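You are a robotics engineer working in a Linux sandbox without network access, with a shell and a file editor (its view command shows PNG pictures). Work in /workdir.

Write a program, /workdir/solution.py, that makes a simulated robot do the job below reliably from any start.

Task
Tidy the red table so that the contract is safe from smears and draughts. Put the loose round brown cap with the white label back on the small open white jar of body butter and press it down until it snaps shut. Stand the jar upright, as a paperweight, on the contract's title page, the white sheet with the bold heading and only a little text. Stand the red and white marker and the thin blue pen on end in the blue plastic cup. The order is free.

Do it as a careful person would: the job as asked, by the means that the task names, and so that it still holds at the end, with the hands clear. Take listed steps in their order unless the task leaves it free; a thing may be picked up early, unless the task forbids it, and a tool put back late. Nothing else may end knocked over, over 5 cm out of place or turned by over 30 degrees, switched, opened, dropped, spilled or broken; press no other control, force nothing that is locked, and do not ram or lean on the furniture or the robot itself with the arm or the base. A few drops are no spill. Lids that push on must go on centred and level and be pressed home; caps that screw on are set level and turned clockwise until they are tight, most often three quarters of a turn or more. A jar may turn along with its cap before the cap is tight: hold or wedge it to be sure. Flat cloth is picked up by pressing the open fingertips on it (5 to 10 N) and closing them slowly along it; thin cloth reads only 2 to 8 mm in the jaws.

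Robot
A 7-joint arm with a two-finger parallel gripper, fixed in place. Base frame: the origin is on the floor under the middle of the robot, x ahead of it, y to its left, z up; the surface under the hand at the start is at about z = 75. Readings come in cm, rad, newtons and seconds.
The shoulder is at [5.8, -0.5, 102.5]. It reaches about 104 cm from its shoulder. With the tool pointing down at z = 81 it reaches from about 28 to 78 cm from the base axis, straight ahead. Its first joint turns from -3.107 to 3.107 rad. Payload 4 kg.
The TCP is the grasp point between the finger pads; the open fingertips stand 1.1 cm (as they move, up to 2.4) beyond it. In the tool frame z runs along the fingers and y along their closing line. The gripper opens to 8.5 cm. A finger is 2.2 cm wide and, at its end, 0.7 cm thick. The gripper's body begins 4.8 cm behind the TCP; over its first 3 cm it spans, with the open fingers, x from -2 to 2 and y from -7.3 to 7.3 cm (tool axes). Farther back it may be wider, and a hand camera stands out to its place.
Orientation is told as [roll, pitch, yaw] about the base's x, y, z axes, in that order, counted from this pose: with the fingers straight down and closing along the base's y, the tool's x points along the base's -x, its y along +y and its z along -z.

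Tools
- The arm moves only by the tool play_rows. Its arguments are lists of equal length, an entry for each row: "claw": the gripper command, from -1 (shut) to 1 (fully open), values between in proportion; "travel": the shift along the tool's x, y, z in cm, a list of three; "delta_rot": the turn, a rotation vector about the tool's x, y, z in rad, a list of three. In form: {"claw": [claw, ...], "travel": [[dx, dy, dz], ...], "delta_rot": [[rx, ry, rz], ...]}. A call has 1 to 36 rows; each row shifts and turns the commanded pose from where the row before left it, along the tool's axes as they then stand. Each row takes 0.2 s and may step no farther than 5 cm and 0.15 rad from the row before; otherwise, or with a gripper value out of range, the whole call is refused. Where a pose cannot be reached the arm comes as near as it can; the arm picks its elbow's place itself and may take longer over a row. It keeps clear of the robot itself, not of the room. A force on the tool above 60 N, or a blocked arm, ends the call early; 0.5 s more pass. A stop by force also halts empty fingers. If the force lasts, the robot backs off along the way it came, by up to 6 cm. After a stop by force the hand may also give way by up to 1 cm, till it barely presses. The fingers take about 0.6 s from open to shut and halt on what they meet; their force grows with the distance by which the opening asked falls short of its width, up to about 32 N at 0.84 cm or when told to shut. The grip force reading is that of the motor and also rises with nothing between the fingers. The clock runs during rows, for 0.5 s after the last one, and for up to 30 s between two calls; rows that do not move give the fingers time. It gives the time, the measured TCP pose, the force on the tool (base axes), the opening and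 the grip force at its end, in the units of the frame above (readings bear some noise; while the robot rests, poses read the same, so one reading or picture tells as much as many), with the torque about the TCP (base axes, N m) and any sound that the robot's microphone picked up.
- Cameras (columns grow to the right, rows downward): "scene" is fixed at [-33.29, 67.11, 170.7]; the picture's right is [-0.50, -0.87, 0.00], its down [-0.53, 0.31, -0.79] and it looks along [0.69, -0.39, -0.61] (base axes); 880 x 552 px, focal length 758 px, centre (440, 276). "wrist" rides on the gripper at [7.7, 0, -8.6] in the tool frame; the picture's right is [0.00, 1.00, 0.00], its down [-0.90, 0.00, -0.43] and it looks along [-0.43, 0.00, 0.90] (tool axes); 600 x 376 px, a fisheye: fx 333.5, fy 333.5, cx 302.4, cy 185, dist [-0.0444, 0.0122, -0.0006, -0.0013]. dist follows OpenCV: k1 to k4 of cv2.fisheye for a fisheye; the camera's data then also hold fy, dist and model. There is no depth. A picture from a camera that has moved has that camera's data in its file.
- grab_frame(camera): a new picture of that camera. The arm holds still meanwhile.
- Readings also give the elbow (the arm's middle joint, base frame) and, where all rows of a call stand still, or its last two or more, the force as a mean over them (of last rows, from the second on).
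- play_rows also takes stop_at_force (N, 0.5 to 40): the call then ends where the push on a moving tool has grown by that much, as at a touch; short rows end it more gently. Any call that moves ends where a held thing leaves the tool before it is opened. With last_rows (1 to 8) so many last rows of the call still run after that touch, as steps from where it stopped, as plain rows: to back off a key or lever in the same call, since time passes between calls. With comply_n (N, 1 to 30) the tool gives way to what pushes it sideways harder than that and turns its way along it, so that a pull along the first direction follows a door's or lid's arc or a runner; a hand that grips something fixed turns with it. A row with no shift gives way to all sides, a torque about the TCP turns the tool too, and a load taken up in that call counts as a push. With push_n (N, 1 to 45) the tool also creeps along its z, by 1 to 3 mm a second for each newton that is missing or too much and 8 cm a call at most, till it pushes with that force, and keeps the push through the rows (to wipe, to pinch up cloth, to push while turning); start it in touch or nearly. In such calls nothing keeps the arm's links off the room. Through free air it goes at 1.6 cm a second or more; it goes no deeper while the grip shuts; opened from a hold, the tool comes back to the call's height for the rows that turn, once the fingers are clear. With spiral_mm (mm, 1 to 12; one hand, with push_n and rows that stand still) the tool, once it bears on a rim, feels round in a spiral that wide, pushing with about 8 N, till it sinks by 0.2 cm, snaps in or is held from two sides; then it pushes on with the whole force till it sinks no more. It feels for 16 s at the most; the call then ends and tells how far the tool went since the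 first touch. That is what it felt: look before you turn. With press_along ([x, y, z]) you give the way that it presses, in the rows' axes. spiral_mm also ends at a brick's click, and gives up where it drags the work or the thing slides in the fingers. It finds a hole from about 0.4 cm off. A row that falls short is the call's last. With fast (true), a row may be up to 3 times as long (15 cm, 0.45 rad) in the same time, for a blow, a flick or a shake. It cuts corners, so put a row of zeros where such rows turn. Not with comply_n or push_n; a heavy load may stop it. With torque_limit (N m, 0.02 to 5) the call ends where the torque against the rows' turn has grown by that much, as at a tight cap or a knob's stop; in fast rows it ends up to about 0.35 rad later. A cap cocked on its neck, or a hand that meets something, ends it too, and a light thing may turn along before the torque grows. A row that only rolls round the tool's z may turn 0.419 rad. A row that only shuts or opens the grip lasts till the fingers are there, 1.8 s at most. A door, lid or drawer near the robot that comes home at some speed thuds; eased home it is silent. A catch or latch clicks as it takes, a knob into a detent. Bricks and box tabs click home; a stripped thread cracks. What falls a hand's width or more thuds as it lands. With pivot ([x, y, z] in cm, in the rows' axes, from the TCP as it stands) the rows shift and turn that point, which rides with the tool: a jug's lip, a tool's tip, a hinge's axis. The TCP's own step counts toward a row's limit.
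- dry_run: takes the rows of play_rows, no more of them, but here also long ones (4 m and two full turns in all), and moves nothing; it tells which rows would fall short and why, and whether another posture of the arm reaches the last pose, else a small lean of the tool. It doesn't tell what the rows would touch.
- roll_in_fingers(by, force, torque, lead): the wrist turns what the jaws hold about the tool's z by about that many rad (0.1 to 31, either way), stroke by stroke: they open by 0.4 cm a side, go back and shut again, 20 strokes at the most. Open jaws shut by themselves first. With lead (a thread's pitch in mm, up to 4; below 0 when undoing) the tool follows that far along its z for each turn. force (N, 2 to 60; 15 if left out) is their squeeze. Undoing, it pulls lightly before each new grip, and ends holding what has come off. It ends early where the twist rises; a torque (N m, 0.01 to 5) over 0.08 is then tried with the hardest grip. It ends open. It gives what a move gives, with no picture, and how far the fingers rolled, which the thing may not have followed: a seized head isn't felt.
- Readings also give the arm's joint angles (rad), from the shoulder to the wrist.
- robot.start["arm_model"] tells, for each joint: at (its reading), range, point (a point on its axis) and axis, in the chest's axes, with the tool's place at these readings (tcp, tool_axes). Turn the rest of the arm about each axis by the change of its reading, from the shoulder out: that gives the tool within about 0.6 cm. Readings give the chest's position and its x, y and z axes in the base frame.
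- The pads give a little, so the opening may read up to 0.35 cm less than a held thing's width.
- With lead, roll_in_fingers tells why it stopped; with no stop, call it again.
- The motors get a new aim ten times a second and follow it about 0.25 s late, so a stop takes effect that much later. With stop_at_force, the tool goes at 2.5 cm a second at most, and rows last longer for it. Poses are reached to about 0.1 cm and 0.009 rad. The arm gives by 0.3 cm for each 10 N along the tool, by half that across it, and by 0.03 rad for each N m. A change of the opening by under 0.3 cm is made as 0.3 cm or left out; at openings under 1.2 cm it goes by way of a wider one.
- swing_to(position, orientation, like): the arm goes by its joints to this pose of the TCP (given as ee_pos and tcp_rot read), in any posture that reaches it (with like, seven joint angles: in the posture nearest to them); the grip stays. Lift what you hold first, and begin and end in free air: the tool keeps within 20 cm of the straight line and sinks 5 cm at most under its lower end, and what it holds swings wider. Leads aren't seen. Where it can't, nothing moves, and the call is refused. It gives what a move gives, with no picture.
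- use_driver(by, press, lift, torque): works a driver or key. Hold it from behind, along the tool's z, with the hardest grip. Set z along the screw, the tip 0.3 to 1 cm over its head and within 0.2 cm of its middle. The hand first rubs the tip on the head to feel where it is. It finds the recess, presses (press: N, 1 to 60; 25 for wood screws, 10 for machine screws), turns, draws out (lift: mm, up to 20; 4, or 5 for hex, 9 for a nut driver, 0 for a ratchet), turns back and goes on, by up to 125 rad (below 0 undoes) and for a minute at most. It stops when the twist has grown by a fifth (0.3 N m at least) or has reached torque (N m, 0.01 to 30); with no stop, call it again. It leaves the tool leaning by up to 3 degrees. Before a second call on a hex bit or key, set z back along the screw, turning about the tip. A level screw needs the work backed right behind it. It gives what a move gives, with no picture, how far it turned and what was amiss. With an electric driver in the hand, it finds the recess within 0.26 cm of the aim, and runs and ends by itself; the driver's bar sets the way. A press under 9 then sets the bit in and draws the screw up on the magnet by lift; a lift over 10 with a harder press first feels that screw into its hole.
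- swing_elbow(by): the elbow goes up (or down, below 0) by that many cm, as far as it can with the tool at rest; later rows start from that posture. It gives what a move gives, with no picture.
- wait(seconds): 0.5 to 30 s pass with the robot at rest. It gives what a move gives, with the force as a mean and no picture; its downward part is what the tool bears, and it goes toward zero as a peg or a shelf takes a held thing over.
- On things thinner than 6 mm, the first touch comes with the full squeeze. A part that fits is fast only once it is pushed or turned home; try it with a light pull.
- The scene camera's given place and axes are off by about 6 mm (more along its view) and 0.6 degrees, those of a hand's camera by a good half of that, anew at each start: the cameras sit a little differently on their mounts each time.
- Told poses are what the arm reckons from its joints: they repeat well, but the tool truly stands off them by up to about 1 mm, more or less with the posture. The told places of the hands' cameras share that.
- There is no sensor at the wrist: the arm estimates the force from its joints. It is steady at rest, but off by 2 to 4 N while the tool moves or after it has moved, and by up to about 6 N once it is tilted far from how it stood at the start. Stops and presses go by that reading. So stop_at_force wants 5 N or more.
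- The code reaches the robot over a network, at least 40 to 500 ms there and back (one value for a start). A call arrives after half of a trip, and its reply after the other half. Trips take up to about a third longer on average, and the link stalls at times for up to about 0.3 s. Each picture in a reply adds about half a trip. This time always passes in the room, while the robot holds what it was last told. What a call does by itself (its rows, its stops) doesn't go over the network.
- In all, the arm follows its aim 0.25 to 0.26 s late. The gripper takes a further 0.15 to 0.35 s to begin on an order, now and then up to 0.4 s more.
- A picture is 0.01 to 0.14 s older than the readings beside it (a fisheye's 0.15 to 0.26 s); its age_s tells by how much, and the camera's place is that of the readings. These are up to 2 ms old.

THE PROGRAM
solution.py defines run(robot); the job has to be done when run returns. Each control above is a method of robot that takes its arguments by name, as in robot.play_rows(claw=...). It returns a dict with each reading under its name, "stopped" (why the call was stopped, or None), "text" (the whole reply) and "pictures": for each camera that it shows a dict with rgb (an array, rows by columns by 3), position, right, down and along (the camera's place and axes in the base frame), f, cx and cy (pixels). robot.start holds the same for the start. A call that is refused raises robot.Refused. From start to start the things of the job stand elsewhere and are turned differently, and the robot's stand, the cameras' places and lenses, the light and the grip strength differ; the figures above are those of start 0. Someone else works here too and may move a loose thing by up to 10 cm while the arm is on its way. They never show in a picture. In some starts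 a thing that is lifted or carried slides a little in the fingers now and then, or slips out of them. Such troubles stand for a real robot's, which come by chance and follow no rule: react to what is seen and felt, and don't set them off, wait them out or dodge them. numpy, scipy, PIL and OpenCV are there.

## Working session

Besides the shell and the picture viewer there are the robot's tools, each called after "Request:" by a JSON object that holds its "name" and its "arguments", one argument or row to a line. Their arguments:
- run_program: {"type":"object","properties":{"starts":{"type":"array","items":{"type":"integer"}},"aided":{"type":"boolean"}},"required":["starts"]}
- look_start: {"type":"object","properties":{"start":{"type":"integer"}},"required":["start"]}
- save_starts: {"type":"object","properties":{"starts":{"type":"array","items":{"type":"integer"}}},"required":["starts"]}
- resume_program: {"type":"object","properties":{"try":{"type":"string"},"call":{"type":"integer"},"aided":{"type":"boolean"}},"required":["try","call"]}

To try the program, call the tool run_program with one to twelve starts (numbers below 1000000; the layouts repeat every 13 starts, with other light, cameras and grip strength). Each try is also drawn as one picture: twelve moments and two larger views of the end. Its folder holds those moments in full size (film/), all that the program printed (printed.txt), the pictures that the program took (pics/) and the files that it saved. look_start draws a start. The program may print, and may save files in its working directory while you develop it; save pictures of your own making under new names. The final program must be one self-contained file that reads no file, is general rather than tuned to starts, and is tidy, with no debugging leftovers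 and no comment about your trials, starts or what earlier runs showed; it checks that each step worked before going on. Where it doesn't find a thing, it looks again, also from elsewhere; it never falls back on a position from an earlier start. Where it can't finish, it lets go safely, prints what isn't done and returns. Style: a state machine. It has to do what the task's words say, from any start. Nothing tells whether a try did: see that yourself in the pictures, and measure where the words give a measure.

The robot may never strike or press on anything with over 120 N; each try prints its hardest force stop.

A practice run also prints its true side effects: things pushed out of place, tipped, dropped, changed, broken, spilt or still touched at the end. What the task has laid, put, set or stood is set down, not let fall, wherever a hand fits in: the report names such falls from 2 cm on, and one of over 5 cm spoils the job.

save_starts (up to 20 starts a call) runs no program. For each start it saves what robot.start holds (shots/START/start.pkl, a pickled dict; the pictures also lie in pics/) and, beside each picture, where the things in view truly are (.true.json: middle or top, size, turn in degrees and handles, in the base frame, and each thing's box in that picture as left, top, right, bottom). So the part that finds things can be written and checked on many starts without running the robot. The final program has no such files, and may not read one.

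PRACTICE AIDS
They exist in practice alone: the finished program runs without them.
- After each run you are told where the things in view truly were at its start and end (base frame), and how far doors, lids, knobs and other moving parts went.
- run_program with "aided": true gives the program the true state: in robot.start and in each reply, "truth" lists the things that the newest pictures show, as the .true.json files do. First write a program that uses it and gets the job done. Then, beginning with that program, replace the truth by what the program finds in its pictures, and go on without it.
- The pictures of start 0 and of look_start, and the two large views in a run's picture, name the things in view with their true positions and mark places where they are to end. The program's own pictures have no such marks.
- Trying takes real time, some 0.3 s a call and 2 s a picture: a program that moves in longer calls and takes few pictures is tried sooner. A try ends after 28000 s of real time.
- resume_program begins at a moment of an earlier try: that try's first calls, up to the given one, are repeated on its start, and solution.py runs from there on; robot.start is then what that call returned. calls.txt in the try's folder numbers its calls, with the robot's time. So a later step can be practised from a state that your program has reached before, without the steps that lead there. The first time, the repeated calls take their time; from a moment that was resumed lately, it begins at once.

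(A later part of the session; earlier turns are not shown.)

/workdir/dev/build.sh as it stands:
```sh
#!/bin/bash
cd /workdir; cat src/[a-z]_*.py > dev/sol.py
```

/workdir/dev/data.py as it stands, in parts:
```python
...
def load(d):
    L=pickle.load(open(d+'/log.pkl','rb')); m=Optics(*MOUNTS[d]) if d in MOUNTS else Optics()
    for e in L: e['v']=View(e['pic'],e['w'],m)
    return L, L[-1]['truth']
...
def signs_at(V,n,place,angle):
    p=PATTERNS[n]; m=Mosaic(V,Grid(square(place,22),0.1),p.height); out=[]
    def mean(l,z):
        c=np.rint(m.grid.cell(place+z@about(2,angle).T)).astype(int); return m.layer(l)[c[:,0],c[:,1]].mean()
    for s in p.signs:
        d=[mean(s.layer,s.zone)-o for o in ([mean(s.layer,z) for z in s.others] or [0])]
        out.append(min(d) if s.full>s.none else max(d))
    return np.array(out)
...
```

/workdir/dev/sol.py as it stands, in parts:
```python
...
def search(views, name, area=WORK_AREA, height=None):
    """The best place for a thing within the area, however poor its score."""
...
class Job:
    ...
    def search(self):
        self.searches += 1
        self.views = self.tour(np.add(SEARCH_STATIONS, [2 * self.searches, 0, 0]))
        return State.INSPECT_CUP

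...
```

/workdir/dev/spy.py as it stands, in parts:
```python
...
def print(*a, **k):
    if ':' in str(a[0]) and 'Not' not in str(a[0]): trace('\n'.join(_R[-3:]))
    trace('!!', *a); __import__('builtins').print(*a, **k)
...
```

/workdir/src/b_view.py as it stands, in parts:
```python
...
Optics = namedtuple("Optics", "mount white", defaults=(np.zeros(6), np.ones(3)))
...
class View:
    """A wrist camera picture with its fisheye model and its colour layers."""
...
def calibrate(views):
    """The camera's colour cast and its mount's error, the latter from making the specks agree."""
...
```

```bash
cd /workdir; cat src/c_find.py
```

```text
# ---------------------------------------------------------------------------------- finding things

# A sign says that a colour layer is higher in one zone of a thing than in each of some others (or
# than nothing).  It counts 0 where the difference is `none` and 1 where it is `full`.
Sign = namedtuple("Sign", "layer zone others none full")
Pattern = namedtuple("Pattern", "height angle_step sure signs")
Find = namedtuple("Find", "place angle score")


def rings(*radii, count=16):
    return np.vstack([circle(0.0, radius, count) for radius in radii])


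def quarters(radius):
    return list(circle(0.0, radius, 24).reshape(4, 6, 3))


def strip(start, end, *sides, count=7):
    return np.array([(along, side, 0.0) for along in np.linspace(start, end, count) for side in sides])


def page_sides(margin):
    along, across = PAGE_LENGTH / 2 + margin, PAGE_WIDTH / 2 + margin
    return [strip(-12, 12, -across), strip(-12, 12, across), strip(along, along, -7, -2, 2, 7, count=1),
            strip(-along, -along, -7, -2, 2, 7, count=1)]


def flanks(start, end, side):
    return [strip(start, end, -side, count=4), strip(start, end, side, count=4)]


MARKER_BODY, MARKER_CAP = strip(-5.5, 1.5, -0.5, 0.5), strip(2.5, 6.4, -0.5, 0.5, count=4)
HEADING = strip(8.2, 11.4, -3.6, -1.8, 0, 1.8, 3.6, count=5)
CAP_SIGNS = [Sign("pale", rings(1.3, 1.95), quarters(2.55), 0.1, 0.6),
             Sign("yellow", rings(1.3, 1.95), quarters(2.9), -0.01, -0.11),
             Sign("yellow", rings(2.6, 3.2), [rings(4.0)], 0.0, 0.11)]
PATTERNS = {
    "cap": Pattern(CAP_HEIGHT, None, 0.45, CAP_SIGNS),
    "shut jar": Pattern(SHUT_JAR_HEIGHT, None, 0.45, CAP_SIGNS),
    "open jar": Pattern(JAR_HEIGHT, None, 0.65, [
        Sign("red", rings(1.2, 2.2, 2.9), [rings(3.55, count=24)], -0.02, -0.18),
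        Sign("pale", rings(2.95, count=24), [rings(3.5, count=24)], 0.1, 0.45),
        Sign("yellow", rings(1.0, 2.0), [rings(3.0, count=24)], -0.01, 0.04),
        Sign("yellow", rings(1.0, 2.0), [], 0.02, 0.07),
        Sign("red", rings(0.8, 1.8, 2.9), [], 0.1, 0.04)]),
    "cup": Pattern(CUP_HEIGHT, None, 0.6, [
        Sign("blue", rings(2.6, 3.25), [rings(3.9, count=24)], 0.15, 0.7),
        Sign("cyan", rings(2.6, 3.25), [], 0.15, 0.4)]),
    "marker": Pattern(0.9, 6, 0.8, [
        Sign("pale", MARKER_BODY, [MARKER_CAP], 0.4, 0.9),
        Sign("red", MARKER_CAP, flanks(2.5, 6.4, 1.5) + [strip(7.5, 7.9, -0.5, 0.5, count=2)], 0.04, 0.2),
        Sign("red", strip(-6.5, -6.3, -0.3, 0.3, count=2), [strip(-7.9, -7.5, -0.5, 0.5, count=2)], -0.03, 0.15),
        Sign("red", MARKER_CAP, [], 0.41, 0.56),
        Sign("pale", MARKER_BODY, flanks(-5.5, 1.5, 1.5), -0.3, 0.6),
        Sign("red", MARKER_BODY, [], 0.2, 0.03),
        Sign("blue", MARKER_BODY, [], 0.08, 0.0),
        Sign("yellow", MARKER_CAP, [], 0.17, 0.05)]),
    "pen": Pattern(0.45, 4, 0.55, [
        Sign("blue", strip(-7.3, -3.0, 0.0), flanks(-7.3, -3.0, 0.9), 0.05, 0.5),
        Sign("blue", strip(-2.4, 2.6, 0.0), flanks(-2.4, 2.6, 0.9), 0.05, 0.5),
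        Sign("blue", strip(3.5, 7.3, 0.0), flanks(3.5, 7.3, 1.0), 0.05, 0.7),
        Sign("blue", strip(-7.4, 7.4, 0.0, count=2), [strip(-8.1, 8.1, 0.0, count=2)], -0.5, 0.5),
        Sign("blue", strip(3.6, 6.6, 0.0), [strip(-6.6, -3.6, 0.0)], -0.35, 0.3)]),
    "page": Pattern(0.1, 6, 0.75, [
        Sign("red", np.vstack(page_sides(-1.0)), page_sides(2.4), -0.03, -0.25),
        Sign("pale", np.vstack(page_sides(-1.0)), page_sides(2.4), 0.15, 0.6),
        Sign("red", strip(-12, 13, -8, -4, 4, 8), [], 0.05, 0.0),
        Sign("blue", strip(-12, 13, -8, -4, 4, 8), [], 0.08, 0.02),
        Sign("pale", HEADING, [strip(8.2, 11.4, -6.0, 6.0, count=3), strip(12.6, 13.6, -3, 0, 3, count=2)],
             -0.005, -0.07),
        Sign("pale", HEADING, [strip(8.2, 11.4, -6.0, 6.0, count=3)], -0.25, -0.15)]),
}


class Mosaic:
    """The layers of several views laid on one level plane; each cell is the median of the views."""

    def __init__(self, views, grid, height):
        self.views, self.grid = views, grid
        self.pixels = [view.pixels(grid.points(height)) for view in views]
        self.seen = np.array([view.sees(pixels) for view, pixels in zip(views, self.pixels)])
        self.covered = self.seen.any(0).astype(np.float32)
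        self.known = {}

    def layer(self, name):
        if name not in self.known:
            values = np.array([view.read(view.layers[name], px) for view, px in zip(self.views, self.pixels)])
            values = np.sort(np.where(self.seen, values, np.nan), axis=0)
            count = self.seen.sum(0)[None]
            middle = [np.take_along_axis(values, k, 0)[0] for k in ((count - 1) // 2, count // 2)]
            self.known[name] = np.nan_to_num(sum(middle) / 2)
        return self.known[name]

    def mean(self, name, zone, angle, rim):
        """The layer's mean over the zone, turned by the angle, round every cell `rim` cells inside."""
        cells = np.rint(zone @ about(2, angle)[:2].T / self.grid.step).astype(int)
        total, count = (sum(layer[rim + i:i - rim, rim + j:j - rim] for i, j in cells)
                        for layer in (self.layer(name), self.covered))
        return total / np.where(count > 0.4 * len(cells), count, np.nan)


def best_match(views, pattern, area, step, angles):
    extent = max(np.linalg.norm(zone, axis=1).max() for sign in pattern.signs for zone in [sign.zone, *sign.others])
    rim = int(extent / step) + 2
    mosaic = Mosaic(views, Grid(np.add(area, np.array([-1, 1, -1, 1]) * rim * step), step), pattern.height)
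    finds = []
    for angle in angles:
        score = 1.0
        for sign in pattern.signs:
            here = mosaic.mean(sign.layer, sign.zone, angle, rim)
            others = [mosaic.mean(sign.layer, zone, angle, rim) for zone in sign.others] or [0.0]
            worth = np.min([(here - other - sign.none) / (sign.full - sign.none) for other in others], axis=0)
            score = score * np.tanh(np.fmax(worth, 0.0))
        cell = np.unravel_index(np.argmax(score), score.shape)
        place = at_height(mosaic.grid.place(np.add(cell, rim)), 0)
        finds.append(Find(place, angle, float(score[cell] ** (1 / len(pattern.signs)) / np.tanh(1.0))))
    return max(finds, key=lambda find: find.score)


def square(place, reach):
    return place[0] - reach, place[0] + reach, place[1] - reach, place[1] + reach


def search(views, name, area=WORK_AREA, height=None):
    """The best place for a thing within the area, however poor its score."""
    pattern = PATTERNS[name] if height is None else PATTERNS[name]._replace(height=height)
    step = np.radians(pattern.angle_step or 360)
    rough = best_match(views, pattern, area, 0.5 if name == "page" else 0.3, np.arange(0, 2 * np.pi - 0.01, step))
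    angles = rough.angle + step * np.linspace(-1, 1, 9) if pattern.angle_step else [0.0]
    return best_match(views, pattern, square(rough.place, 1.0), 0.15 if name == "page" else 0.07, angles)


def find(views, name, area=WORK_AREA, height=None):
    found = search(views, name, area, height)
    return found if found.score > PATTERNS[name].sure else None


def is_gone(view, name, found):
    """Whether red table shows where the thing's white or blue part was."""
    zone = {"marker": MARKER_BODY, "pen": strip(-7.0, 7.0, 0.0, count=15)}.get(name, rings(1.3, 1.8))
    pixels = view.pixels(at_height(found.place, PATTERNS[name].height) + zone @ about(2, found.angle).T)
    return (view.sees(pixels) & (view.read(view.layers["red"], pixels) > 0.13)).mean() > 0.25


Circle = namedtuple("Circle", "centre radius oval share")


def fit_circle(view, layer, centre, radius):
    """Fit the level circle at which the layer falls off outward; `share` of it lies on that edge."""
    spokes = circle(0.0, 1.0, 72)
    terms = np.column_stack([spokes[:, :2], np.ones(72), spokes[:, 0] ** 2 - spokes[:, 1] ** 2,
                             2 * spokes[:, 0] * spokes[:, 1]])
    for reach in (0.35, 0.2):
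        offsets = np.linspace(-reach, reach, 51)
        pixels = view.pixels(centre + (radius + offsets)[:, None] * spokes[:, None])
        fall = -ndimage.gaussian_filter1d(view.read(layer, pixels), 0.05 * 25 / reach, order=1, mode="nearest")
        edge, strength = offsets[fall.argmax(1)], fall.max(1) * view.sees(pixels).all(1)
        clear = strength > max(0.25 * np.percentile(strength, 85), 1e-6)
        if clear.sum() < 12:
            return Circle(centre, radius, 0.0, 0.0)
        fit = least_squares(lambda p: terms[clear, :3] @ p - edge[clear], np.zeros(3), loss="cauchy", f_scale=0.04).x
        centre, radius = centre + [*fit[:2], 0.0], radius + fit[2]
    misfit = (edge - terms[:, :3] @ fit)[clear]
    oval = np.linalg.norm(np.linalg.lstsq(terms[clear], misfit, rcond=None)[0][3:])
    return Circle(centre, radius, float(oval), float((np.abs(misfit) < 0.08).sum() / 72))


RIMS = {"cap": LABEL_RADIUS, "shut jar": LABEL_RADIUS, "open jar": JAR_RADIUS, "cup": CUP_RADIUS}


def rim_of(view, name, place, height=None):
    layer = view.layers["blue"] if name == "cup" else np.exp(view.layers["pale"])
    return fit_circle(view, layer, at_height(place, PATTERNS[name].height if height is None else height), RIMS[name])


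Standing = namedtuple("Standing", "foot way score")
STANDING_SURE = 0.5


def ramp(layer, none, full):
    return np.clip((layer - none) / (full - none), 0, 1)


def pen_colours(view, name):
    """How much each pixel looks like this pen's shaft, and like its plain end."""
    layers = view.layers
    if name == "pen":
        return [ramp(layers["blue"], -0.05, 0.25) * ramp(layers["cyan"], 0.38, 0.25)] * 2
    return ramp(np.abs(layers["blue"]), 0.22, 0.1) * ramp(layers["pale"], 4.3, 4.7), ramp(layers["red"], 0.38, 0.5)


def search_standing(views, name, cup):
    """The line from the cup's floor over its rim that shows this pen best."""
    size = PENS[name]
    feet = Grid(square(cup.place, 2.4), 0.4).points(CUP_FLOOR).reshape(-1, 3)
    feet = feet[np.linalg.norm((feet - cup.place)[:, :2], axis=1) < CUP_FLOOR_RADIUS - size.radius + 0.4]
    rests = at_height(cup.place, CUP_HEIGHT) + rings(*(CUP_MOUTH - size.radius - np.array([0.1, 0.5, 1.1])), count=60)
    feet, ways = np.repeat(feet, len(rests), axis=0), unit(rests - feet[:, None]).reshape(-1, 3)
    shaft = feet[:, None] + ways[:, None] * np.linspace(5.5, size.length - 2.2, 6)[:, None]
    top = feet[:, None] + ways[:, None] * (size.length - np.array([[0.6], [0.2]]))

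    def across(view, colour, points, offset):
        """The mean colour that far to either side of the points; not a number where they are hidden."""
        aside = unit(np.cross(points - view.place, ways[:, None])) * offset
        pixels = view.pixels(points)
        over_rim = np.linalg.norm((view.onto(pixels, CUP_HEIGHT) - cup.place)[..., :2], axis=-1) < CUP_MOUTH
        seen = view.sees(pixels) & (over_rim | (points[..., 2] > TABLE + CUP_HEIGHT))
        return np.where(seen, sum(view.read(colour, view.pixels(points + k * aside)) for k in (-1, 1)) / 2, np.nan)

    shafts, tops = [], []
    for view in views:
        shaft_colour, top_colour = pen_colours(view, name)
        shafts.append(np.nan_to_num(across(view, shaft_colour, shaft, 0.7 * size.radius), nan=0.7).mean(1))
        inside, outside = (across(view, top_colour, top, offset) for offset in (0.3 * size.radius, size.radius + 0.55))
        tops.append((inside - outside).mean(1))
    worst, next_worst = np.sort(tops, axis=0)[:2].clip(0)
    leniency = 0.75 if name == "marker" else 0.0            # its flat end may glare in one view
    score = np.sqrt(np.mean(shafts, axis=0) * np.nan_to_num(worst + leniency * (next_worst - worst)))
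    best = np.argmax(score)
    return Standing(feet[best], ways[best], float(score[best]))


def held_pen(view, name, place, axes, grip):
    """Where a held pen is in the tool frame, by the ends of its band: it may have swung, sunk or slid."""
    size, thin = PENS[name], name == "pen"
    colour = pen_colours(view, name)[0] if thin else ramp(view.layers["red"], 0.35, 0.08)
    rise = 5 * ndimage.gaussian_filter(colour, 2.0, order=(1, 0))
    swing, sink, slide = combinations(np.arange(-0.2, 0.6, 0.01), np.arange(-0.6, 1.0, 0.05), np.arange(0, 3.1, 0.3))
    ways, _, far = np.moveaxis(about(1, grip.lean + swing), -1, 0)
    held_at = (1.0 - grip.anchor[0]) / np.cos(grip.lean)
    feet = grip.anchor + held_at * (about(1, grip.lean)[:, 0] - ways) + far * sink[:, None] - ways * slide[:, None]
    sides = (-0.6, 0.85) if thin else (-1, -1)
    ends = [feet + ways * along + far * size.radius * side for along, side in zip(size.band, sides)]
    low, high = (view.read(rise, view.pixels(place + end @ axes.T)) for end in ends)
    score = np.sqrt((-low).clip(0) * high.clip(0)) - 0.4 * np.abs(swing) - 0.2 * np.abs(sink) - 0.1 * slide
    best = np.argmax(score)
    return Standing(feet[best], ways[best], float(score[best]))
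```

```bash
cd /workdir; cat src/f_job.py
```

```text
# ---------------------------------------------------------------------------------- the job

class State(Enum):
    CALIBRATE = auto()
    SURVEY = auto()
    SEARCH = auto()
    INSPECT_CUP = auto()
    CHOOSE = auto()
    TAKE_CAP = auto()
    FIT_CAP = auto()
    PRESS_CAP = auto()
    TAP_CAP = auto()
    TAKE_JAR = auto()
    SET_JAR = auto()
    TAKE_PEN = auto()
    STAND_PEN = auto()
    LAY_PEN = auto()
    RECOVER = auto()
    PUT_ASIDE = auto()
    LET_GO = auto()
    FINISH = auto()
    END = auto()


# Camera stations: reach from the shoulder, azimuth in degrees, height over the table.
SURVEY_STATIONS = [(46, -38, 47), (68, -28, 47), (56, -10, 47), (70, 3, 47), (56, 20, 47), (68, 35, 47),
                   (44, 36, 47), (41, 0, 47)]
SEARCH_STATIONS = [(38, -55, 36), (58, -45, 36), (72, -14, 36), (74, 18, 36), (60, 45, 38), (34, 45, 36),
                   (50, 8, 34), (34, -15, 36)]
CUP_STATIONS = [(-6, 0), (0, -8), (0, 8)]       # camera places beyond the cup and to its left
GOALS = {"cap": "the cap is not snapped onto the jar", "jar": "the jar does not stand on the title page",
         "marker": "the marker does not stand in the cup", "pen": "the pen does not stand in the cup"}
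MOST_TRIES, MOST_SEARCHES = 10, 3
MOST_SETBACKS = 3                   # troubles with one load in the hand, before it is let go
MOST_TROUBLES = 30                  # troubles in all, before nothing new is begun


class Job:
    """One method for each state; each returns the next state, or raises Trouble."""

    def __init__(self, robot):
        self.hand = Hand(robot)
        self.arm = self.hand.arm
        self.clutter = Clutter.unseen()
        self.views, self.cup_views, self.things = [], [], {}
        self.table_error = 0.0
        self.goal = self.grip = None
        self.snapped = False
        self.tries, self.searches, self.setbacks, self.troubles = Counter(), 0, 0, 0

    def run(self):
        state = State.CALIBRATE
        while state is not State.END:
            try:
                state = getattr(self, state.name.lower())()
            except (Trouble, ValueError, self.hand.robot.Refused) as trouble:
                print(f"{state.name}: {trouble}")
                self.troubles += 1
                state = State.RECOVER if self.troubles < MOST_TROUBLES + 2 * MOST_SETBACKS else State.FINISH

    @property
    def planner(self):
        return Planner(self.arm, self.clutter, variety=1.5 * max(self.tries[self.goal] - 1, 0))

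    # ---- looking

    def tour(self, stations):
        views = []
        for reach, degrees, height in stations:
            azimuth = np.radians(degrees)
            camera = at_height(self.arm.shoulder + reach * heading(azimuth), height)
            views.append(self.hand.view_from(camera, azimuth, self.clutter))
        return views

    def calibrate(self):
        views = self.tour(SURVEY_STATIONS)
        camera = at_height(self.arm.shoulder + 47 * heading(-0.17), 27)
        near = [self.hand.view_from(camera, azimuth, self.clutter) for azimuth in (-2.45, -0.95, 0.65, 2.15)]
        self.hand.optics, self.views = calibrate(views + near), views
        return State.INSPECT_CUP

    def survey(self):
        self.views = self.tour(SURVEY_STATIONS)
        return State.INSPECT_CUP

    def search(self):
        self.searches += 1
        self.views = self.tour(np.add(SEARCH_STATIONS, [2 * self.searches, 0, 0]))
        return State.INSPECT_CUP

    def view_over(self, place, height, beyond=0.0, left=0.0):
        azimuth = self.arm.azimuth(place)
        camera = at_height(place, height) + about(2, azimuth) @ [beyond, left, 0.0]
        cramped = gap_between(camera, self.arm.shoulder) < 40
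        return self.hand.view_from(camera, azimuth + 1.2 * cramped, self.clutter)

    def inspect_cup(self):
        """Look into the cup from several sides."""
        cup = search(self.views, "cup")
        self.cup_views = [self.view_over(cup.place, 37, *shift) for shift in CUP_STATIONS if cup.score > 0.25]
        return State.CHOOSE

    def take_stock(self):
        views = self.views
        things = {name: find(views, name) for name in ("page", "shut jar")}
        things["cup"] = self.cup_views and find(self.cup_views, "cup", square(self.cup_views[0].place, 22))
        if not things["shut jar"]:
            things.update({name: find(views, name) for name in ("open jar", "cap")})
        for name in PENS:
            standing = things["cup"] and search_standing(self.cup_views, name, things["cup"])
            things[name] = find(views, name)
            if standing and standing.score > (things[name].score if things[name] else STANDING_SURE):
                things[name] = standing
        self.things = {name: found for name, found in things.items() if found}
        self.clutter = Clutter.seen_in(views, self.things)
        self.snapped &= "open jar" not in self.things or "cap" not in self.things

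    def undone(self):
        jar, page = self.things.get("shut jar"), self.things.get("page")
        done = {"cap": jar and self.snapped, "jar": jar and page and gap_between(jar.place, page.place) < 4.0,
                **{name: isinstance(self.things.get(name), Standing) for name in PENS}}
        return [goal for goal in GOALS if not done[goal]]

    def choose(self):
        self.take_stock()
        needs = {"cap": {"shut jar"} if "shut jar" in self.things else {"cap", "open jar"},
                 "jar": {"shut jar", "page"}, **{name: {name, "cup"} for name in PENS}}
        goals = [goal for goal in self.undone() if self.tries[goal] < MOST_TRIES and (goal != "jar" or self.snapped)]
        for goal in goals if self.troubles < MOST_TROUBLES else []:
            if needs[goal] <= set(self.things):
                self.goal, self.setbacks = goal, 0
                self.tries[goal] += 1
                return {"cap": State.TAKE_CAP, "jar": State.TAKE_JAR}.get(goal, State.TAKE_PEN)
            if self.searches < MOST_SEARCHES:
                return State.SEARCH
        return State.FINISH

    def note(self, name, found):
        self.things[name] = found
        self.clutter.posts[name] = posts_of(name, found)

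    def sight(self, view, name):
        """The thing in this view, near where it was seen last."""
        found = find([view], name, square(self.things[name].place, 12))
        if found and name in RIMS:
            rim = rim_of(view, name, found.place)
            if rim.share > 0.6 and abs(rim.radius - RIMS[name]) < 0.15:
                found = found._replace(place=at_height(rim.centre, 0))
        return found

    def look_down_on(self, name):
        """Renew a thing's place from straight above it."""
        misses = 0
        for _ in range(5):
            place, aside = self.things[name].place, (0, -7, 7)[misses % 3]
            found = self.sight(self.view_over(place, 28 + abs(aside), left=aside), name)
            misses = 0 if found else misses + 1
            if found:
                self.note(name, found)
                if gap_between(found.place, place) < 2.5:
                    return
        raise Trouble(f"the {name} is not where it was seen")

    # ---- taking

    def take(self, name, plan):
        """Grasp a thing, after a last look from just above it has shown that it is still in place."""
        hand = self.hand
        for _ in range(3):
            self.look_down_on(name)
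            known = self.things[name]
            grip = plan(known)
            hand.open_to(grip.opening)
            above = self.arm.drawn_in(grip.place + HOVER * UP, grip.axes)
            hand.travel(above, grip.axes, self.clutter)
            hand.move(grip.place + 3.4 * UP, grip.axes, stop_at_force=10)
            view = hand.look()
            seen = name in RIMS and self.sight(view, name)
            if gap_between(seen.place, known.place) < 0.6 if seen else not is_gone(view, name, known):
                break
            hand.move(above)
            hand.open_to(FULL_OPEN)
            self.note(name, seen or known)
        else:
            raise Trouble(f"the {name} was not seen between the fingers")
        if name in PENS:
            grip = grip._replace(place=grip.place + self.feel_for_table(grip) * UP)
        else:
            hand.move(grip.place, step=0.5, stop_at_force=8)
        missed_by = (hand.place - grip.place) @ grip.axes * [1, 0, 1]
        self.grip = grip._replace(place=hand.place, anchor=grip.anchor - missed_by)
        hand.grasp(self.grip)
        self.clutter = self.clutter.but(name)

    def feel_for_table(self, grip):
        """Bring the fingertips to just over what the pen lies on; tells how much higher than planned that is."""
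        hand = self.hand
        higher = hand.set_down(grip.place) - 0.06
        if higher > 2.6:
            raise Trouble("the fingers met something beside the pen")
        self.table_error = np.clip(higher, -0.35, 0.35)
        hand.move(hand.place + 0.15 * UP)
        if abs(grip.axes[2, 1]) > 0.05:                     # tilted fingers get deeper when they are nearly shut
            hand.open_to(grip.width + 0.55)
            hand.set_down(hand.place - 0.4 * UP, 0.4)
            hand.move(hand.place + 0.06 * UP)
        return higher

    def carry(self, place, axes, level=None):
        """Carry the load to a pose, beginning at the same level unless another is given."""
        hand = self.hand
        start = np.array([*hand.place[:2], level or place[2]])
        poses = self.planner.carriage(self.grip, (start, hand.axes), (place, axes), hand.joints[6])
        hand.move(poses[0][0], step=1.0)
        if not hand.follow(poses[1:]):
            raise Trouble("the hand was stopped on its way")

    def leave(self, opening):
        """Let go and draw the fingers back along themselves."""
        hand = self.hand
        hand.release(opening)
        hand.move(hand.place - 5 * hand.axes[:, 2], step=1.0)
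        hand.rise_to(hand.place[2] + 8)
        hand.open_to(FULL_OPEN)

    # ---- the cap

    def take_cap(self):
        """Take the cap off the table, or off the jar if it lies loose on that."""
        name, jar = ("shut jar", "shut jar") if "shut jar" in self.things else ("cap", "open jar")
        seat = at_height(self.things[jar].place, CAP_RISE + CAP_HEIGHT)
        self.take(name, lambda found: self.planner.round_grip(name, found, seat, [0.0, 0.1, 0.2]))
        self.note("open jar", self.things[jar])
        return State.FIT_CAP

    def label_in_hand(self, view):
        """Where the middle of the held cap's top is; the cap has to lie level."""
        top = self.hand.place + self.hand.axes @ self.grip.anchor
        found = find([view], "cap", square(top, 2.0), top[2] - TABLE)
        label = found and rim_of(view, "cap", found.place, top[2] - TABLE)
        if not label or label.share < 0.5 or label.oval > 0.08:
            raise Trouble("the cap does not lie level in the fingers")
        view.hide(circle(label.centre, CAP_RADIUS + 0.2))
        return view.place + (label.centre - view.place) * LABEL_RADIUS / label.radius

    def fit_cap(self):
        hand = self.hand
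        for _ in range(3):
            known = self.things["open jar"]
            seat, axes = self.planner.round_pose(self.grip, at_height(known.place, CAP_RISE + CAP_HEIGHT), JAR_LOOK[0])
            self.carry(seat - JAR_LOOK[0] * heading(azimuth_of(axes[:, 0])) + 1.5 * UP, axes)
            hand.rise_to(seat[2] + JAR_LOOK[1])
            view = hand.look()
            label = self.label_in_hand(view)
            jar = self.sight(view, "open jar")
            if not jar:
                raise Trouble("the jar is not where it was seen")
            self.note("open jar", jar)
            if gap_between(jar.place, known.place) < 1.5:
                break
        else:
            raise Trouble("the jar does not stay in its place")
        seat = hand.place + at_height(jar.place, CAP_RISE + CAP_HEIGHT) - label
        hand.move(np.array([*seat[:2], hand.place[2]]))
        hand.heard = ""
        if abs(hand.set_down(seat, 0.8)) > 0.8:
            raise Trouble("the cap did not come to lie on the jar")
        return State.PRESS_CAP

    def press_cap(self):
        """Press the cap home as it is held; if it slides in the fingers, press with their tips."""
        hand = self.hand
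        deepest = hand.place[2] - 1.0
        self.snapped = hand.press((14, 19, 25), deepest)
        if not self.snapped and hand.place[2] > deepest:
            raise Trouble("the cap did not snap")
        self.leave(FULL_OPEN)
        return State.SURVEY if self.snapped else State.TAP_CAP

    def tap_cap(self):
        hand = self.hand
        hand.open_to(0.0)
        top = at_height(self.things["open jar"].place, CAP_RISE + CAP_HEIGHT)
        touch = top - hand.axes[:, 2] * finger_reach(0.0)
        hand.move(np.array([*touch[:2], hand.place[2]]))
        self.snapped = abs(hand.set_down(touch, 0.8)) < 0.8 and hand.press((15, 22, 30), touch[2] - 1.0)
        self.leave(0.0)
        return State.SURVEY

    # ---- the jar

    def take_jar(self):
        top = at_height(self.things["page"].place, SHUT_JAR_HEIGHT)
        self.take("shut jar", lambda found: self.planner.round_grip("shut jar", found, top, [0.35, 0.5, 0.2, 0.65]))
        return State.SET_JAR

    def set_jar(self):
        place, axes = self.planner.round_pose(self.grip, at_height(self.things["page"].place, SHUT_JAR_HEIGHT + 0.1))
        self.carry(place + 3.1 * UP, axes)
        if self.hand.set_down(place, 0.8) > 0.8:
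            raise Trouble("the jar did not come to stand on the page")
        self.leave(FULL_OPEN)
        return State.SURVEY

    # ---- the pens

    def take_pen(self):
        self.take(self.goal, lambda found: self.planner.pen_grip(self.goal, found, self.things["cup"]))
        self.hand.move(self.hand.place + 3 * UP, step=1.0)
        self.hand.rise_to(self.grip.place[2] + HOVER)
        return State.LAY_PEN if self.grip.makeshift else State.STAND_PEN

    def lay_pen(self):
        hand = self.hand
        place, axes = self.planner.lay_pose(self.goal, self.grip)
        hand.travel(self.arm.drawn_in(place + HOVER * UP, axes), axes, self.clutter)
        hand.move(place + 4 * UP, stop_at_force=25)
        hand.set_down(place - 0.1 * UP, 0.8)
        self.leave(self.grip.opening)
        return State.SURVEY

    def pen_in_hand(self, view, sure):
        """Where the held pen is; one that is not found may hang anywhere under the fingers."""
        name = self.goal
        held = held_pen(view, name, self.hand.place, self.hand.axes, self.grip)
        if held.score < sure:
            ways = about(1, [0.3, 0.8, 1.3, 1.8])[..., 0]
            self.hand.load = np.vstack([pen_balls(name, -way * PENS[name].length, way) for way in ways])
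            raise Trouble(f"the {name} is not seen where the fingers took it")
        return held

    def follow_pen(self, view):
        """Allow for a pen that has shifted in the fingers."""
        held = self.pen_in_hand(view, 0.35)
        if np.linalg.norm(held.foot - self.grip.anchor) > 0.6:
            self.hand.load = pen_balls(self.goal, held.foot, held.way)
            self.grip = self.grip._replace(anchor=held.foot, lean=-np.arcsin(held.way[2]), load=self.hand.load)

    def stand_pen(self):
        hand, name = self.hand, self.goal
        for _ in range(3):
            known = self.things["cup"]
            facing = self.planner.insertion(name, self.grip, known).facing
            self.carry(*cup_look(known, facing), hand.place[2])
            view = hand.look()
            self.follow_pen(view)
            cup = self.sight(view, "cup")
            if not cup:
                raise Trouble("the cup is not where it was seen")
            self.note("cup", cup)
            for other, found in self.things.items():
                if isinstance(found, Standing):
                    self.note(other, found._replace(foot=found.foot + cup.place - known.place))
            if gap_between(cup.place, known.place) < 2.0:
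                break
        else:
            raise Trouble("the cup does not stay in its place")
        way = self.planner.insertion(name, self.grip, cup, [facing])
        hand.move(way.entry, way.axes, step=1.5)
        self.pen_in_hand(hand.look(), 0.1)
        if hand.set_down(way.seat + self.table_error * UP, 0.7, caution=2.3) > 3.0:
            raise Trouble(f"the {name} did not come to stand on the cup's floor")
        self.leave(self.grip.width + 1.4)
        return State.SURVEY

    # ---- setbacks and the end

    def put_aside(self):
        """Set the held cap or jar on a free spot; the height at which it touches tells which it is."""
        hand = self.hand
        hand.move(hand.place + 1.5 * UP)
        place, axes = self.planner.round_pose(self.grip, at_height(self.planner.free_spot(hand.place), CAP_HEIGHT))
        self.carry(place + (CAP_RISE + 3) * UP, axes)
        hand.move(place + (CAP_RISE + 1.2) * UP)
        self.snapped = hand.set_down(place, CAP_RISE + 1.0) > CAP_RISE - 1.0
        self.leave(FULL_OPEN)
        return State.SURVEY

    def recover(self):
        hand = self.hand
        hand.stay()
        if hand.load_width and hand.opening > 0.4:
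            hand.load_width = hand.opening
            self.setbacks += 1
            if self.setbacks > MOST_SETBACKS:
                return State.LET_GO
            if self.goal not in PENS:
                return State.PUT_ASIDE
            hand.rise_to(TABLE + 24)
            return State.LAY_PEN
        hand.release(min(hand.opening + 1.5, FULL_OPEN))
        hand.rise_to(TABLE + 22)
        hand.open_to(FULL_OPEN)
        return State.SURVEY if self.views else State.CALIBRATE

    def let_go(self):
        """The last resort: lower the load straight down till it touches, and leave it there."""
        hand = self.hand
        hand.load_width = None
        hand.follow([(at_height(hand.place, 1.0), hand.axes)], 0.4, stop_at_force=7)
        self.leave(min(hand.opening + 1.5, FULL_OPEN))
        return State.SURVEY

    def finish(self):
        for goal in self.undone():
            print("Not done:", GOALS[goal])
        return State.END


def run(robot):
    Job(robot).run()
```

```bash
cd /workdir; cat dev/data.py; cat src/b_view.py; cat dev/mk.sh
```

```text
import sys, pickle, glob, numpy as np, cv2, subprocess, time
from PIL import Image
sys.path.insert(0,'/workdir/dev')
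subprocess.run(['bash','/workdir/dev/build.sh'])
from sol import *
import sol
np.set_printoptions(precision=2,suppress=True,linewidth=160)
RUNS=sorted(glob.glob('/workdir/runs/01[01]_start*'),key=lambda s:s[-3:])
try: MOUNTS=pickle.load(open('/workdir/dev/mounts.pkl','rb'))
except Exception: MOUNTS={}
def load(d):
    L=pickle.load(open(d+'/log.pkl','rb')); m=Optics(*MOUNTS[d]) if d in MOUNTS else Optics()
    for e in L: e['v']=View(e['pic'],e['w'],m)
    return L, L[-1]['truth']
def tagged(L,*t): return [e['v'] for e in L if e['tag'] in t]
def save(ims,cols,name='m',scale=1):
    ims=[np.clip(i,0,255).astype(np.uint8) for i in ims]; ims=[np.dstack([i]*3) if i.ndim==2 else i for i in ims]
    if scale!=1: ims=[cv2.resize(i,None,fx=scale,fy=scale,interpolation=cv2.INTER_AREA if scale<1 else cv2.INTER_CUBIC) for i in ims]
    while len(ims)%cols: ims.append(ims[0]*0)
    Image.fromarray(np.vstack([np.hstack(ims[i:i+cols]) for i in range(0,len(ims),cols)])).save(f'/workdir/pics/{name}.png')
N={'cap':'jar cap','open jar':'body butter jar','cup':'plastic cup','marker':'marker pen','pen':'pen','page':'title contract sheet'}
OLD=sorted(glob.glob('/workdir/runs/004_start*'))
def signs_at(V,n,place,angle):
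    p=PATTERNS[n]; m=Mosaic(V,Grid(square(place,22),0.1),p.height); out=[]
    def mean(l,z):
        c=np.rint(m.grid.cell(place+z@about(2,angle).T)).astype(int); return m.layer(l)[c[:,0],c[:,1]].mean()
    for s in p.signs:
        d=[mean(s.layer,s.zone)-o for o in ([mean(s.layer,z) for z in s.others] or [0])]
        out.append(min(d) if s.full>s.none else max(d))
    return np.array(out)
def false_best(V,n,place,r=None):
    best=None; r=r or (8 if n=='page' else 9 if n in PENS else 3)
    x0,x1,y0,y1=WORK_AREA
    for a in ((x0,place[0]-r,y0,y1),(place[0]+r,x1,y0,y1),(place[0]-r,place[0]+r,y0,place[1]-r),(place[0]-r,place[0]+r,place[1]+r,y1)):
        if a[1]-a[0]>1 and a[3]-a[2]>1:
            f=search(V,n,a)
            if best is None or f.score>best.score: best=f
    return best
def load2(d):
    """Logs of the full program."""
    if not d.startswith('/'): d='/workdir/runs/'+d
    D=pickle.load(open(d+'/log.pkl','rb')); m=Optics(*D['optics']); L=D['log']
    for e in L:
        e['pic']['rgb']=cv2.imdecode(e['pic']['rgb'],1); e['v']=View(e['pic'],e['w'],m)
    return L
def lab(e,s=''):
    im=e['pic']['rgb'].copy(); cv2.putText(im,f"{s} {e['tag']} {e['n']} w{e['w']}",(5,25),0,0.8,(255,255,0),2); return im
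def pose_of(e): return np.array(e['ee']), Rotation.from_euler('xyz',e['rot']).as_matrix()@POINTING_DOWN
def mid(t): return np.array(t.get('centre') or t.get('middle') or t.get('top'))

# ---------------------------------------------------------------------------------- pictures

Optics = namedtuple("Optics", "mount white", defaults=(np.zeros(6), np.ones(3)))


class Grid:
    """Square cells on a level plane; rows run along x and columns along y."""

    def __init__(self, area, step):
        self.step, self.corner = step, np.array([area[0], area[2]])
        self.x, self.y = np.meshgrid(np.arange(area[0], area[1], step), np.arange(area[2], area[3], step),
                                     indexing="ij")

    def points(self, height):
        return np.dstack([self.x, self.y, np.full_like(self.x, TABLE + height)])

    def place(self, cell):
        return self.corner + np.asarray(cell) * self.step

    def cell(self, place):
        return (np.asarray(place)[..., :2] - self.corner) / self.step


class View:
    """A wrist camera picture with its fisheye model and its colour layers."""

    def __init__(self, picture, opening, optics):
        self.told_place = np.array(picture["position"], float)
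        self.told_axes = np.column_stack([picture[k] for k in ("right", "down", "along")])
        self.focal = np.array([picture["f"], picture.get("fy", picture["f"])])
        self.centre = np.array([picture["cx"], picture["cy"]])
        self.lens = np.append(np.array(picture["dist"])[::-1], 1.0)
        self.rgb = cv2.GaussianBlur(picture["rgb"].astype(np.float32), (0, 0), 0.7)
        self.open_sight = self.beside_fingers(opening)
        self.remount(optics.mount)
        self.recolour(optics.white)

    def remount(self, mount):
        """Correct the told pose by the mount's error: a shift and a turn in the camera's axes."""
        self.place = self.told_place + self.told_axes @ mount[:3]
        self.axes = self.told_axes @ turn(mount[3:6])

    def recolour(self, white):
        red, green, blue = cv2.split((self.rgb / white).astype(np.float32))
        level = np.maximum(red, np.maximum(green, blue)) + 12
        self.layers = {"red": (red - np.maximum(green, blue)) / level, "yellow": (green - blue) / level,
                       "blue": (blue - red) / level, "cyan": (green - red) / level,
                       "pale": np.log(np.minimum(red, np.minimum(green, blue)) + 25)}

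    def beside_fingers(self, opening):
        mask = np.ones(self.rgb.shape[:2], np.float32)
        camera = np.array([[0, 1, 0], [-np.cos(CAMERA_LEAN), 0, -np.sin(CAMERA_LEAN)],
                           [-np.sin(CAMERA_LEAN), 0, np.cos(CAMERA_LEAN)]])
        for *ball, radius in finger_balls(opening):
            local = camera @ (ball - CAMERA_IN_TOOL)
            size = self.focal[0] * (radius + 0.55) / np.linalg.norm(local)
            cv2.circle(mask, tuple(int(c) for c in self.image_of(local)), int(size), 0, -1)
        return mask

    def hide(self, outline):
        """Take what lies within these points out of sight."""
        cv2.fillConvexPoly(self.open_sight, cv2.convexHull(self.pixels(outline).astype(np.int32)), 0)

    def image_of(self, local):
        off = np.hypot(local[..., 0], local[..., 1]) + 1e-9
        angle = np.minimum(np.arctan2(off, local[..., 2]), 1.4)
        return self.centre + self.focal * local[..., :2] * (angle * np.polyval(self.lens, angle ** 2) / off)[..., None]

    def pixels(self, points):
        return self.image_of((points - self.place) @ self.axes)

    def rays(self, pixels):
        flat = (pixels - self.centre) / self.focal
        bent = np.linalg.norm(flat, axis=-1) + 1e-9
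        angle = bent
        for _ in range(5):
            angle = bent / np.polyval(self.lens, angle ** 2)
        return np.concatenate([flat * (np.sin(angle) / bent)[..., None], np.cos(angle)[..., None]], -1) @ self.axes.T

    def onto(self, pixels, height):
        """Where the pixels' rays meet the level plane `height` above the table."""
        rays = self.rays(pixels)
        return self.place + rays * ((TABLE + height - self.place[2]) / np.minimum(rays[..., 2], -0.02))[..., None]

    @staticmethod
    def read(layer, pixels):
        flat = pixels.astype(np.float32).reshape(-1, pixels.shape[-2], 2)
        values = cv2.remap(layer.astype(np.float32), flat, None, cv2.INTER_LINEAR)
        return values.reshape(pixels.shape[:-1] + layer.shape[2:])

    def sees(self, pixels):
        return self.read(self.open_sight, pixels) > 0.99

    def bare_table(self):
        """Wide areas that are about as red and as dark as the reddest table nearby, small specks included."""
        red, yellow, pale = (self.layers[name] for name in ("red", "yellow", "pale"))
        reddish = (red > 0.13) & (red < 0.52) & (np.abs(yellow) < 0.15) & (self.open_sight > 0)
        reddish &= np.abs(yellow - np.median(yellow[reddish] if reddish.any() else 0.0)) < 0.06
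        weight = reddish * np.exp(12 * np.clip(red, 0, 0.42)) + 1e-6
        total, usual_red, usual_pale = (cv2.GaussianBlur(weight * layer, (0, 0), 28) for layer in (1, red, pale))
        areas = ndimage.label(reddish & (red > usual_red / total - 0.09) & (pale < usual_pale / total + 0.3))[0]
        bare = (areas > 0) & (np.bincount(areas.ravel())[areas] > 2000)
        return cv2.morphologyEx(bare.astype(np.uint8), cv2.MORPH_CLOSE, np.ones((5, 5), np.uint8))


def peaks(score, least, spacing):
    """Cells where the score is locally highest, best first."""
    cells = np.argwhere((score > least) & (score == ndimage.maximum_filter(score, spacing)))
    return cells[np.argsort(-score[tuple(cells.T)])]


def table_specks(view):
    """Pixels of the small light specks in the table's paint."""
    grid = Grid((25, 90, -45, 45), 0.12)
    pixels = view.pixels(grid.points(0))
    green = np.log(view.read(view.rgb[..., 1], pixels) + 10)
    spot = cv2.GaussianBlur(green, (0, 0), 2.0) - cv2.GaussianBlur(green, (0, 0), 5.0)
    bare = view.read(view.bare_table() * view.open_sight, pixels)
    usable = (cv2.blur(bare, (27, 27)) > 0.93) & (ndimage.minimum_filter(view.sees(pixels), 27))
    cells = [c for c in peaks(spot, 0.025, 13) if usable[tuple(c)] and 0 < min(*c, *(spot.shape - c - 1))]
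    exact = []
    for i, j in cells:
        lines = spot[i - 1:i + 2, j], spot[i, j - 1:j + 2]
        shift = [0.5 * (a - c) / min(a - 2 * b + c, -1e-9) for a, b, c in lines]
        exact.append(at_height(grid.place(np.add((i, j), shift)), 0))
    return view.pixels(np.reshape(exact, (-1, 3)))


def white_of(views):
    """The colour that white things have in these pictures."""
    colours = np.concatenate([view.rgb[::3, ::3].reshape(-1, 3) for view in views])
    colours = colours[colours.max(1) < 245]
    white = np.median(colours[colours.min(1) > np.percentile(colours.min(1), 93)], axis=0)
    return white / white.mean()


def calibrate(views):
    """The camera's colour cast and its mount's error, the latter from making the specks agree."""
    white = white_of(views)
    for view in views:
        view.recolour(white)
    specks = [table_specks(view) for view in views]
    spread = np.array([0.3, 0.3, 0.3, 0.006, 0.006, 0.006])
    mount = np.zeros(6)

    def places(guess):
        for view in views:
            view.remount(guess)
        return [view.onto(pixels, 0)[:, :2] for view, pixels in zip(views, specks)]

    def misfit(guess, pairs):
        now = places(guess)
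        return np.concatenate([(now[a][i] - now[b][j]).ravel() / 0.06 for a, i, b, j in pairs] + [guess / spread])

    for tolerance in (1.6, 0.6, 0.25):
        now, pairs = places(mount), []
        for a, b in itertools.combinations(range(len(views)), 2):
            if len(now[a]) and len(now[b]):
                distance, nearest = cKDTree(now[b]).query(now[a])
                pairs.append((a, np.flatnonzero(distance < tolerance), b, nearest[distance < tolerance]))
        mount = least_squares(misfit, mount, args=(pairs,), x_scale=spread, loss="soft_l1").x
    for view in views:
        view.remount(mount)
    return Optics(mount, white)

#!/bin/bash
cd /workdir; bash dev/build.sh
if [ "$1" = final ]; then cp dev/sol.py solution.py; else cat dev/sol.py dev/spy.py > solution.py; fi
python3 -m pyflakes dev/sol.py 2>/dev/null; python3 -c "import ast;ast.parse(open('solution.py').read())"; wc -l dev/sol.py
```

View /workdir/runs/032_start166/film.png

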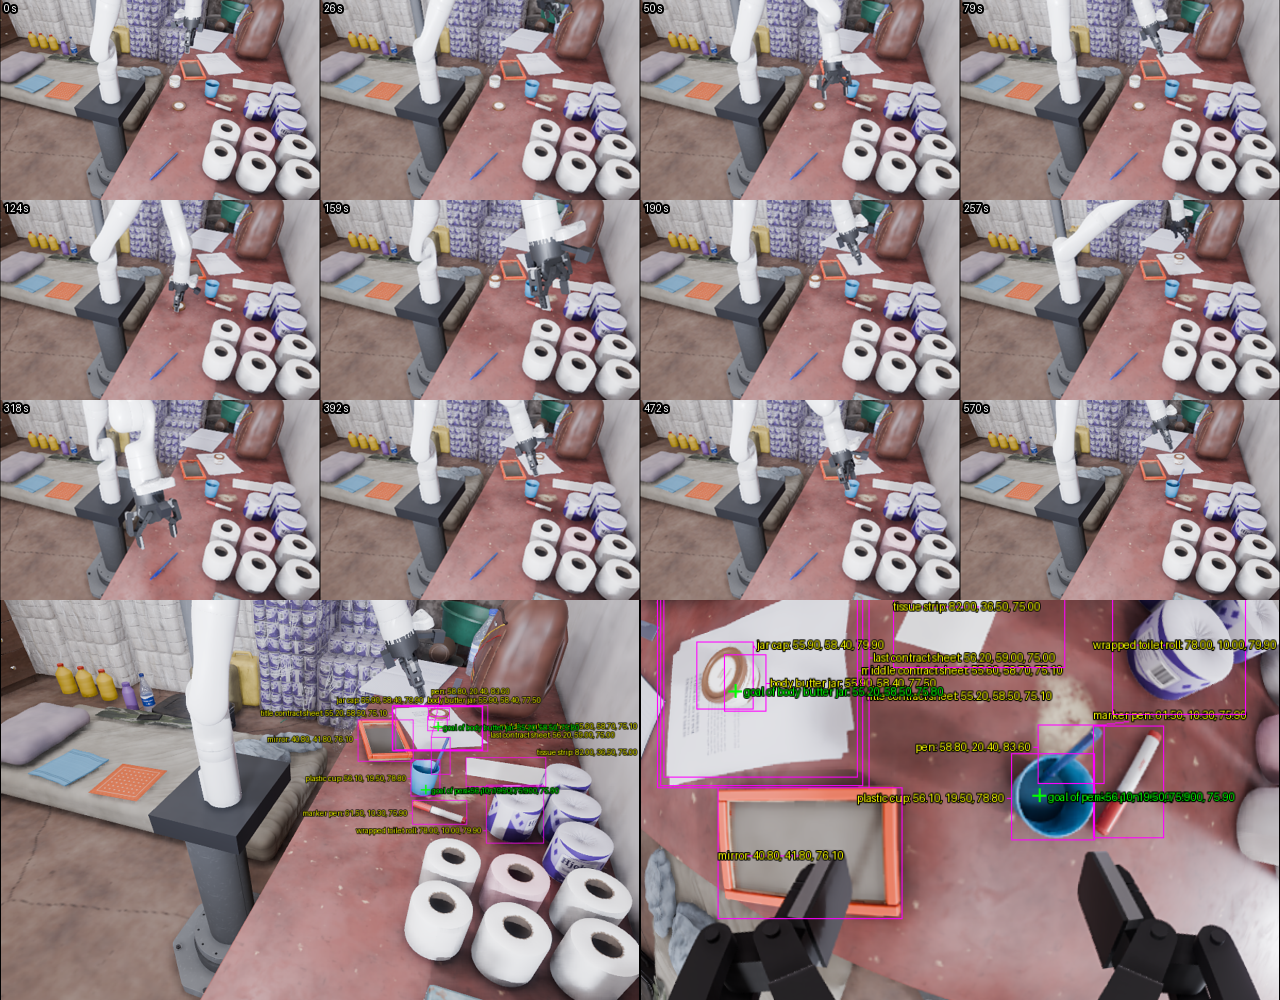

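```bash
cd /workdir/dev; cat ../runs/032_start166/pics/004_wrist.json | head -40; cat >> data.py <<'EOF'
import json, os
def load3(d):
    """Pictures of a run of the final program (no log): views with fingers taken as open."""
    if not d.startswith('/'): d='/workdir/runs/'+d
    out=[]
    for f in sorted(glob.glob(d+'/pics/*_wrist.png')):
        j=json.load(open(f[:-4]+'.json')); j['rgb']=np.array(Image.open(f).convert('RGB'))
        out.append((int(os.path.basename(f)[:3]),j))
    return out
EOF
head -50 ../runs/032_start166/calls.txt | cut -c1-150
```

```text
{"position": [42.32, -28.27, 122.01], "right": [-0.6145, -0.789, 0.0055], "down": [-0.7889, 0.6145, 0.0071], "along": [-0.0091, 0.0001, -1.0], "f": 333.5, "cx": 302.4, "cy": 185.0, "fy": 333.5, "dist": [-0.0444, 0.0122, -0.0006, -0.0013], "model": "fisheye", "age_s": 0.206}1 8.0 s swing_to
2 9.2 s wait
3 9.3 s grab_frame
4 12.1 s swing_to
5 13.2 s wait
6 13.3 s grab_frame
7 15.3 s swing_to
8 16.4 s wait
9 16.5 s grab_frame
10 18.9 s swing_to
11 20.0 s wait
12 20.1 s grab_frame
13 22.4 s swing_to
14 23.5 s wait
15 23.6 s grab_frame
16 26.3 s swing_to
17 27.4 s wait
18 27.6 s grab_frame
19 31.1 s swing_to
20 32.2 s wait
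21 32.3 s grab_frame
22 34.8 s swing_to
23 35.9 s wait
24 36.1 s grab_frame
25 44.3 s swing_to
26 45.5 s wait
27 45.6 s grab_frame
28 49.2 s swing_to
29 50.4 s wait
30 50.5 s grab_frame
31 51.6 s play_rows
32 56.5 s swing_to
33 61.8 s swing_to
34 62.8 s play_rows
35 63.9 s wait
36 64.0 s grab_frame
37 67.6 s swing_to
38 68.7 s wait
39 68.8 s grab_frame
40 79.0 s swing_to
41 80.1 s wait
42 80.2 s grab_frame
43 82.0 s swing_to
44 83.1 s wait
45 83.2 s grab_frame
46 85.9 s swing_to
47 87.0 s wait
48 87.2 s grab_frame
49 108.0 s swing_to
50 109.1 s wait
```

```bash
cd /workdir/dev; cat > t166.py <<'EOF'
from data import *
P=load3('032_start166')
print([(n,round(j['position'][2]-75)) for n,j in P])
V=[View(j,8.5,Optics()) for n,j in P[1:13]]
opt=calibrate(V); print(opt)
allv=[(n,View(j,8.5,opt)) for n,j in P]
# groups of consecutive high views
groups=[];g=[]
for n,v in allv:
    h=v.told_place[2]-75
    g.append((n,v,h))
i=0
def run_groups():
    out=[];k=0
    while k<len(g)-7:
        hs=np.array([x[2] for x in g[k:k+8]])
        if np.allclose(hs,47,atol=1.5) or np.allclose(hs,[36,36,36,36,38,36,34,36],atol=1.5):
            out.append(g[k:k+8]);k+=8
        else:k+=1
    return out
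for G in run_groups():
    V=[x[1] for x in G]
    f=search(V,'marker'); print(G[0][0],round(G[0][2]),f.place,round(np.degrees(f.angle)),round(f.score,3),signs_at(V,'marker',f.place,f.angle))
EOF
python3 t166.py
```

```text
[(0, 34), (4, 47), (8, 47), (11, 47), (15, 47), (18, 47), (22, 47), (26, 47), (29, 47), (33, 27), (37, 27), (45, 27), (49, 27), (53, 37), (56, 37), (60, 37), (64, 28), (70, 14), (79, 20), (94, 47), (98, 47), (101, 47), (105, 47), (108, 47), (111, 47), (115, 47), (118, 47), (121, 37), (125, 37), (128, 37), (132, 28), (139, 19), (156, 47), (159, 47), (163, 47), (166, 47), (169, 47), (172, 47), (176, 47), (179, 47), (182, 37), (185, 37), (189, 37), (193, 36), (197, 36), (200, 36), (203, 36), (206, 38), (210, 36), (213, 34), (216, 36), (219, 37), (222, 37), (226, 37), (230, 36), (234, 36), (237, 36), (240, 36), (243, 38), (246, 36), (250, 34), (253, 36), (256, 37), (259, 37), (262, 37), (267, 36), (270, 36), (273, 36), (276, 36), (279, 38), (283, 36), (286, 34), (289, 36), (292, 37), (295, 37), (298, 37), (303, 28), (308, 12), (319, 35), (322, 34), (334, 47), (337, 47), (340, 47), (343, 47), (346, 47), (349, 47), (353, 47), (356, 47), (359, 37), (362, 37), (365, 37)]
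Optics(mount=array([-0.03,  0.06, -0.17, -0.  , -0.  , -0.01]), white=array([0.97, 0.99, 1.04], dtype=float32))
4 47 [61.54 10.41 75.  ] 168 0.78 [ 0.65  0.1   0.13  0.45  0.61  0.02 -0.03  0.  ]
94 47 [61.54 10.27 75.  ] 167 0.797 [ 0.71  0.11  0.09  0.45  0.74  0.   -0.01 -0.  ]
156 47 [61.54 10.27 75.  ] 167 0.744 [ 0.7   0.09  0.1   0.44  0.73  0.01 -0.01 -0.01]
193 36 [61.98 10.48 75.  ] 162 0.669 [ 0.75  0.1   0.08  0.42  0.39  0.03 -0.03 -0.01]
230 36 [61.89 10.55 75.  ] 162 0.689 [ 0.68  0.1   0.12  0.43  0.33  0.04 -0.04 -0.01]
267 36 [61.75 10.55 75.  ] 162 0.689 [ 0.78  0.08  0.09  0.43  0.58  0.02 -0.03 -0.01]
334 47 [61.47 10.41 75.  ] 168 0.72 [ 0.64  0.1   0.07  0.44  0.6   0.02 -0.03 -0.  ]
```

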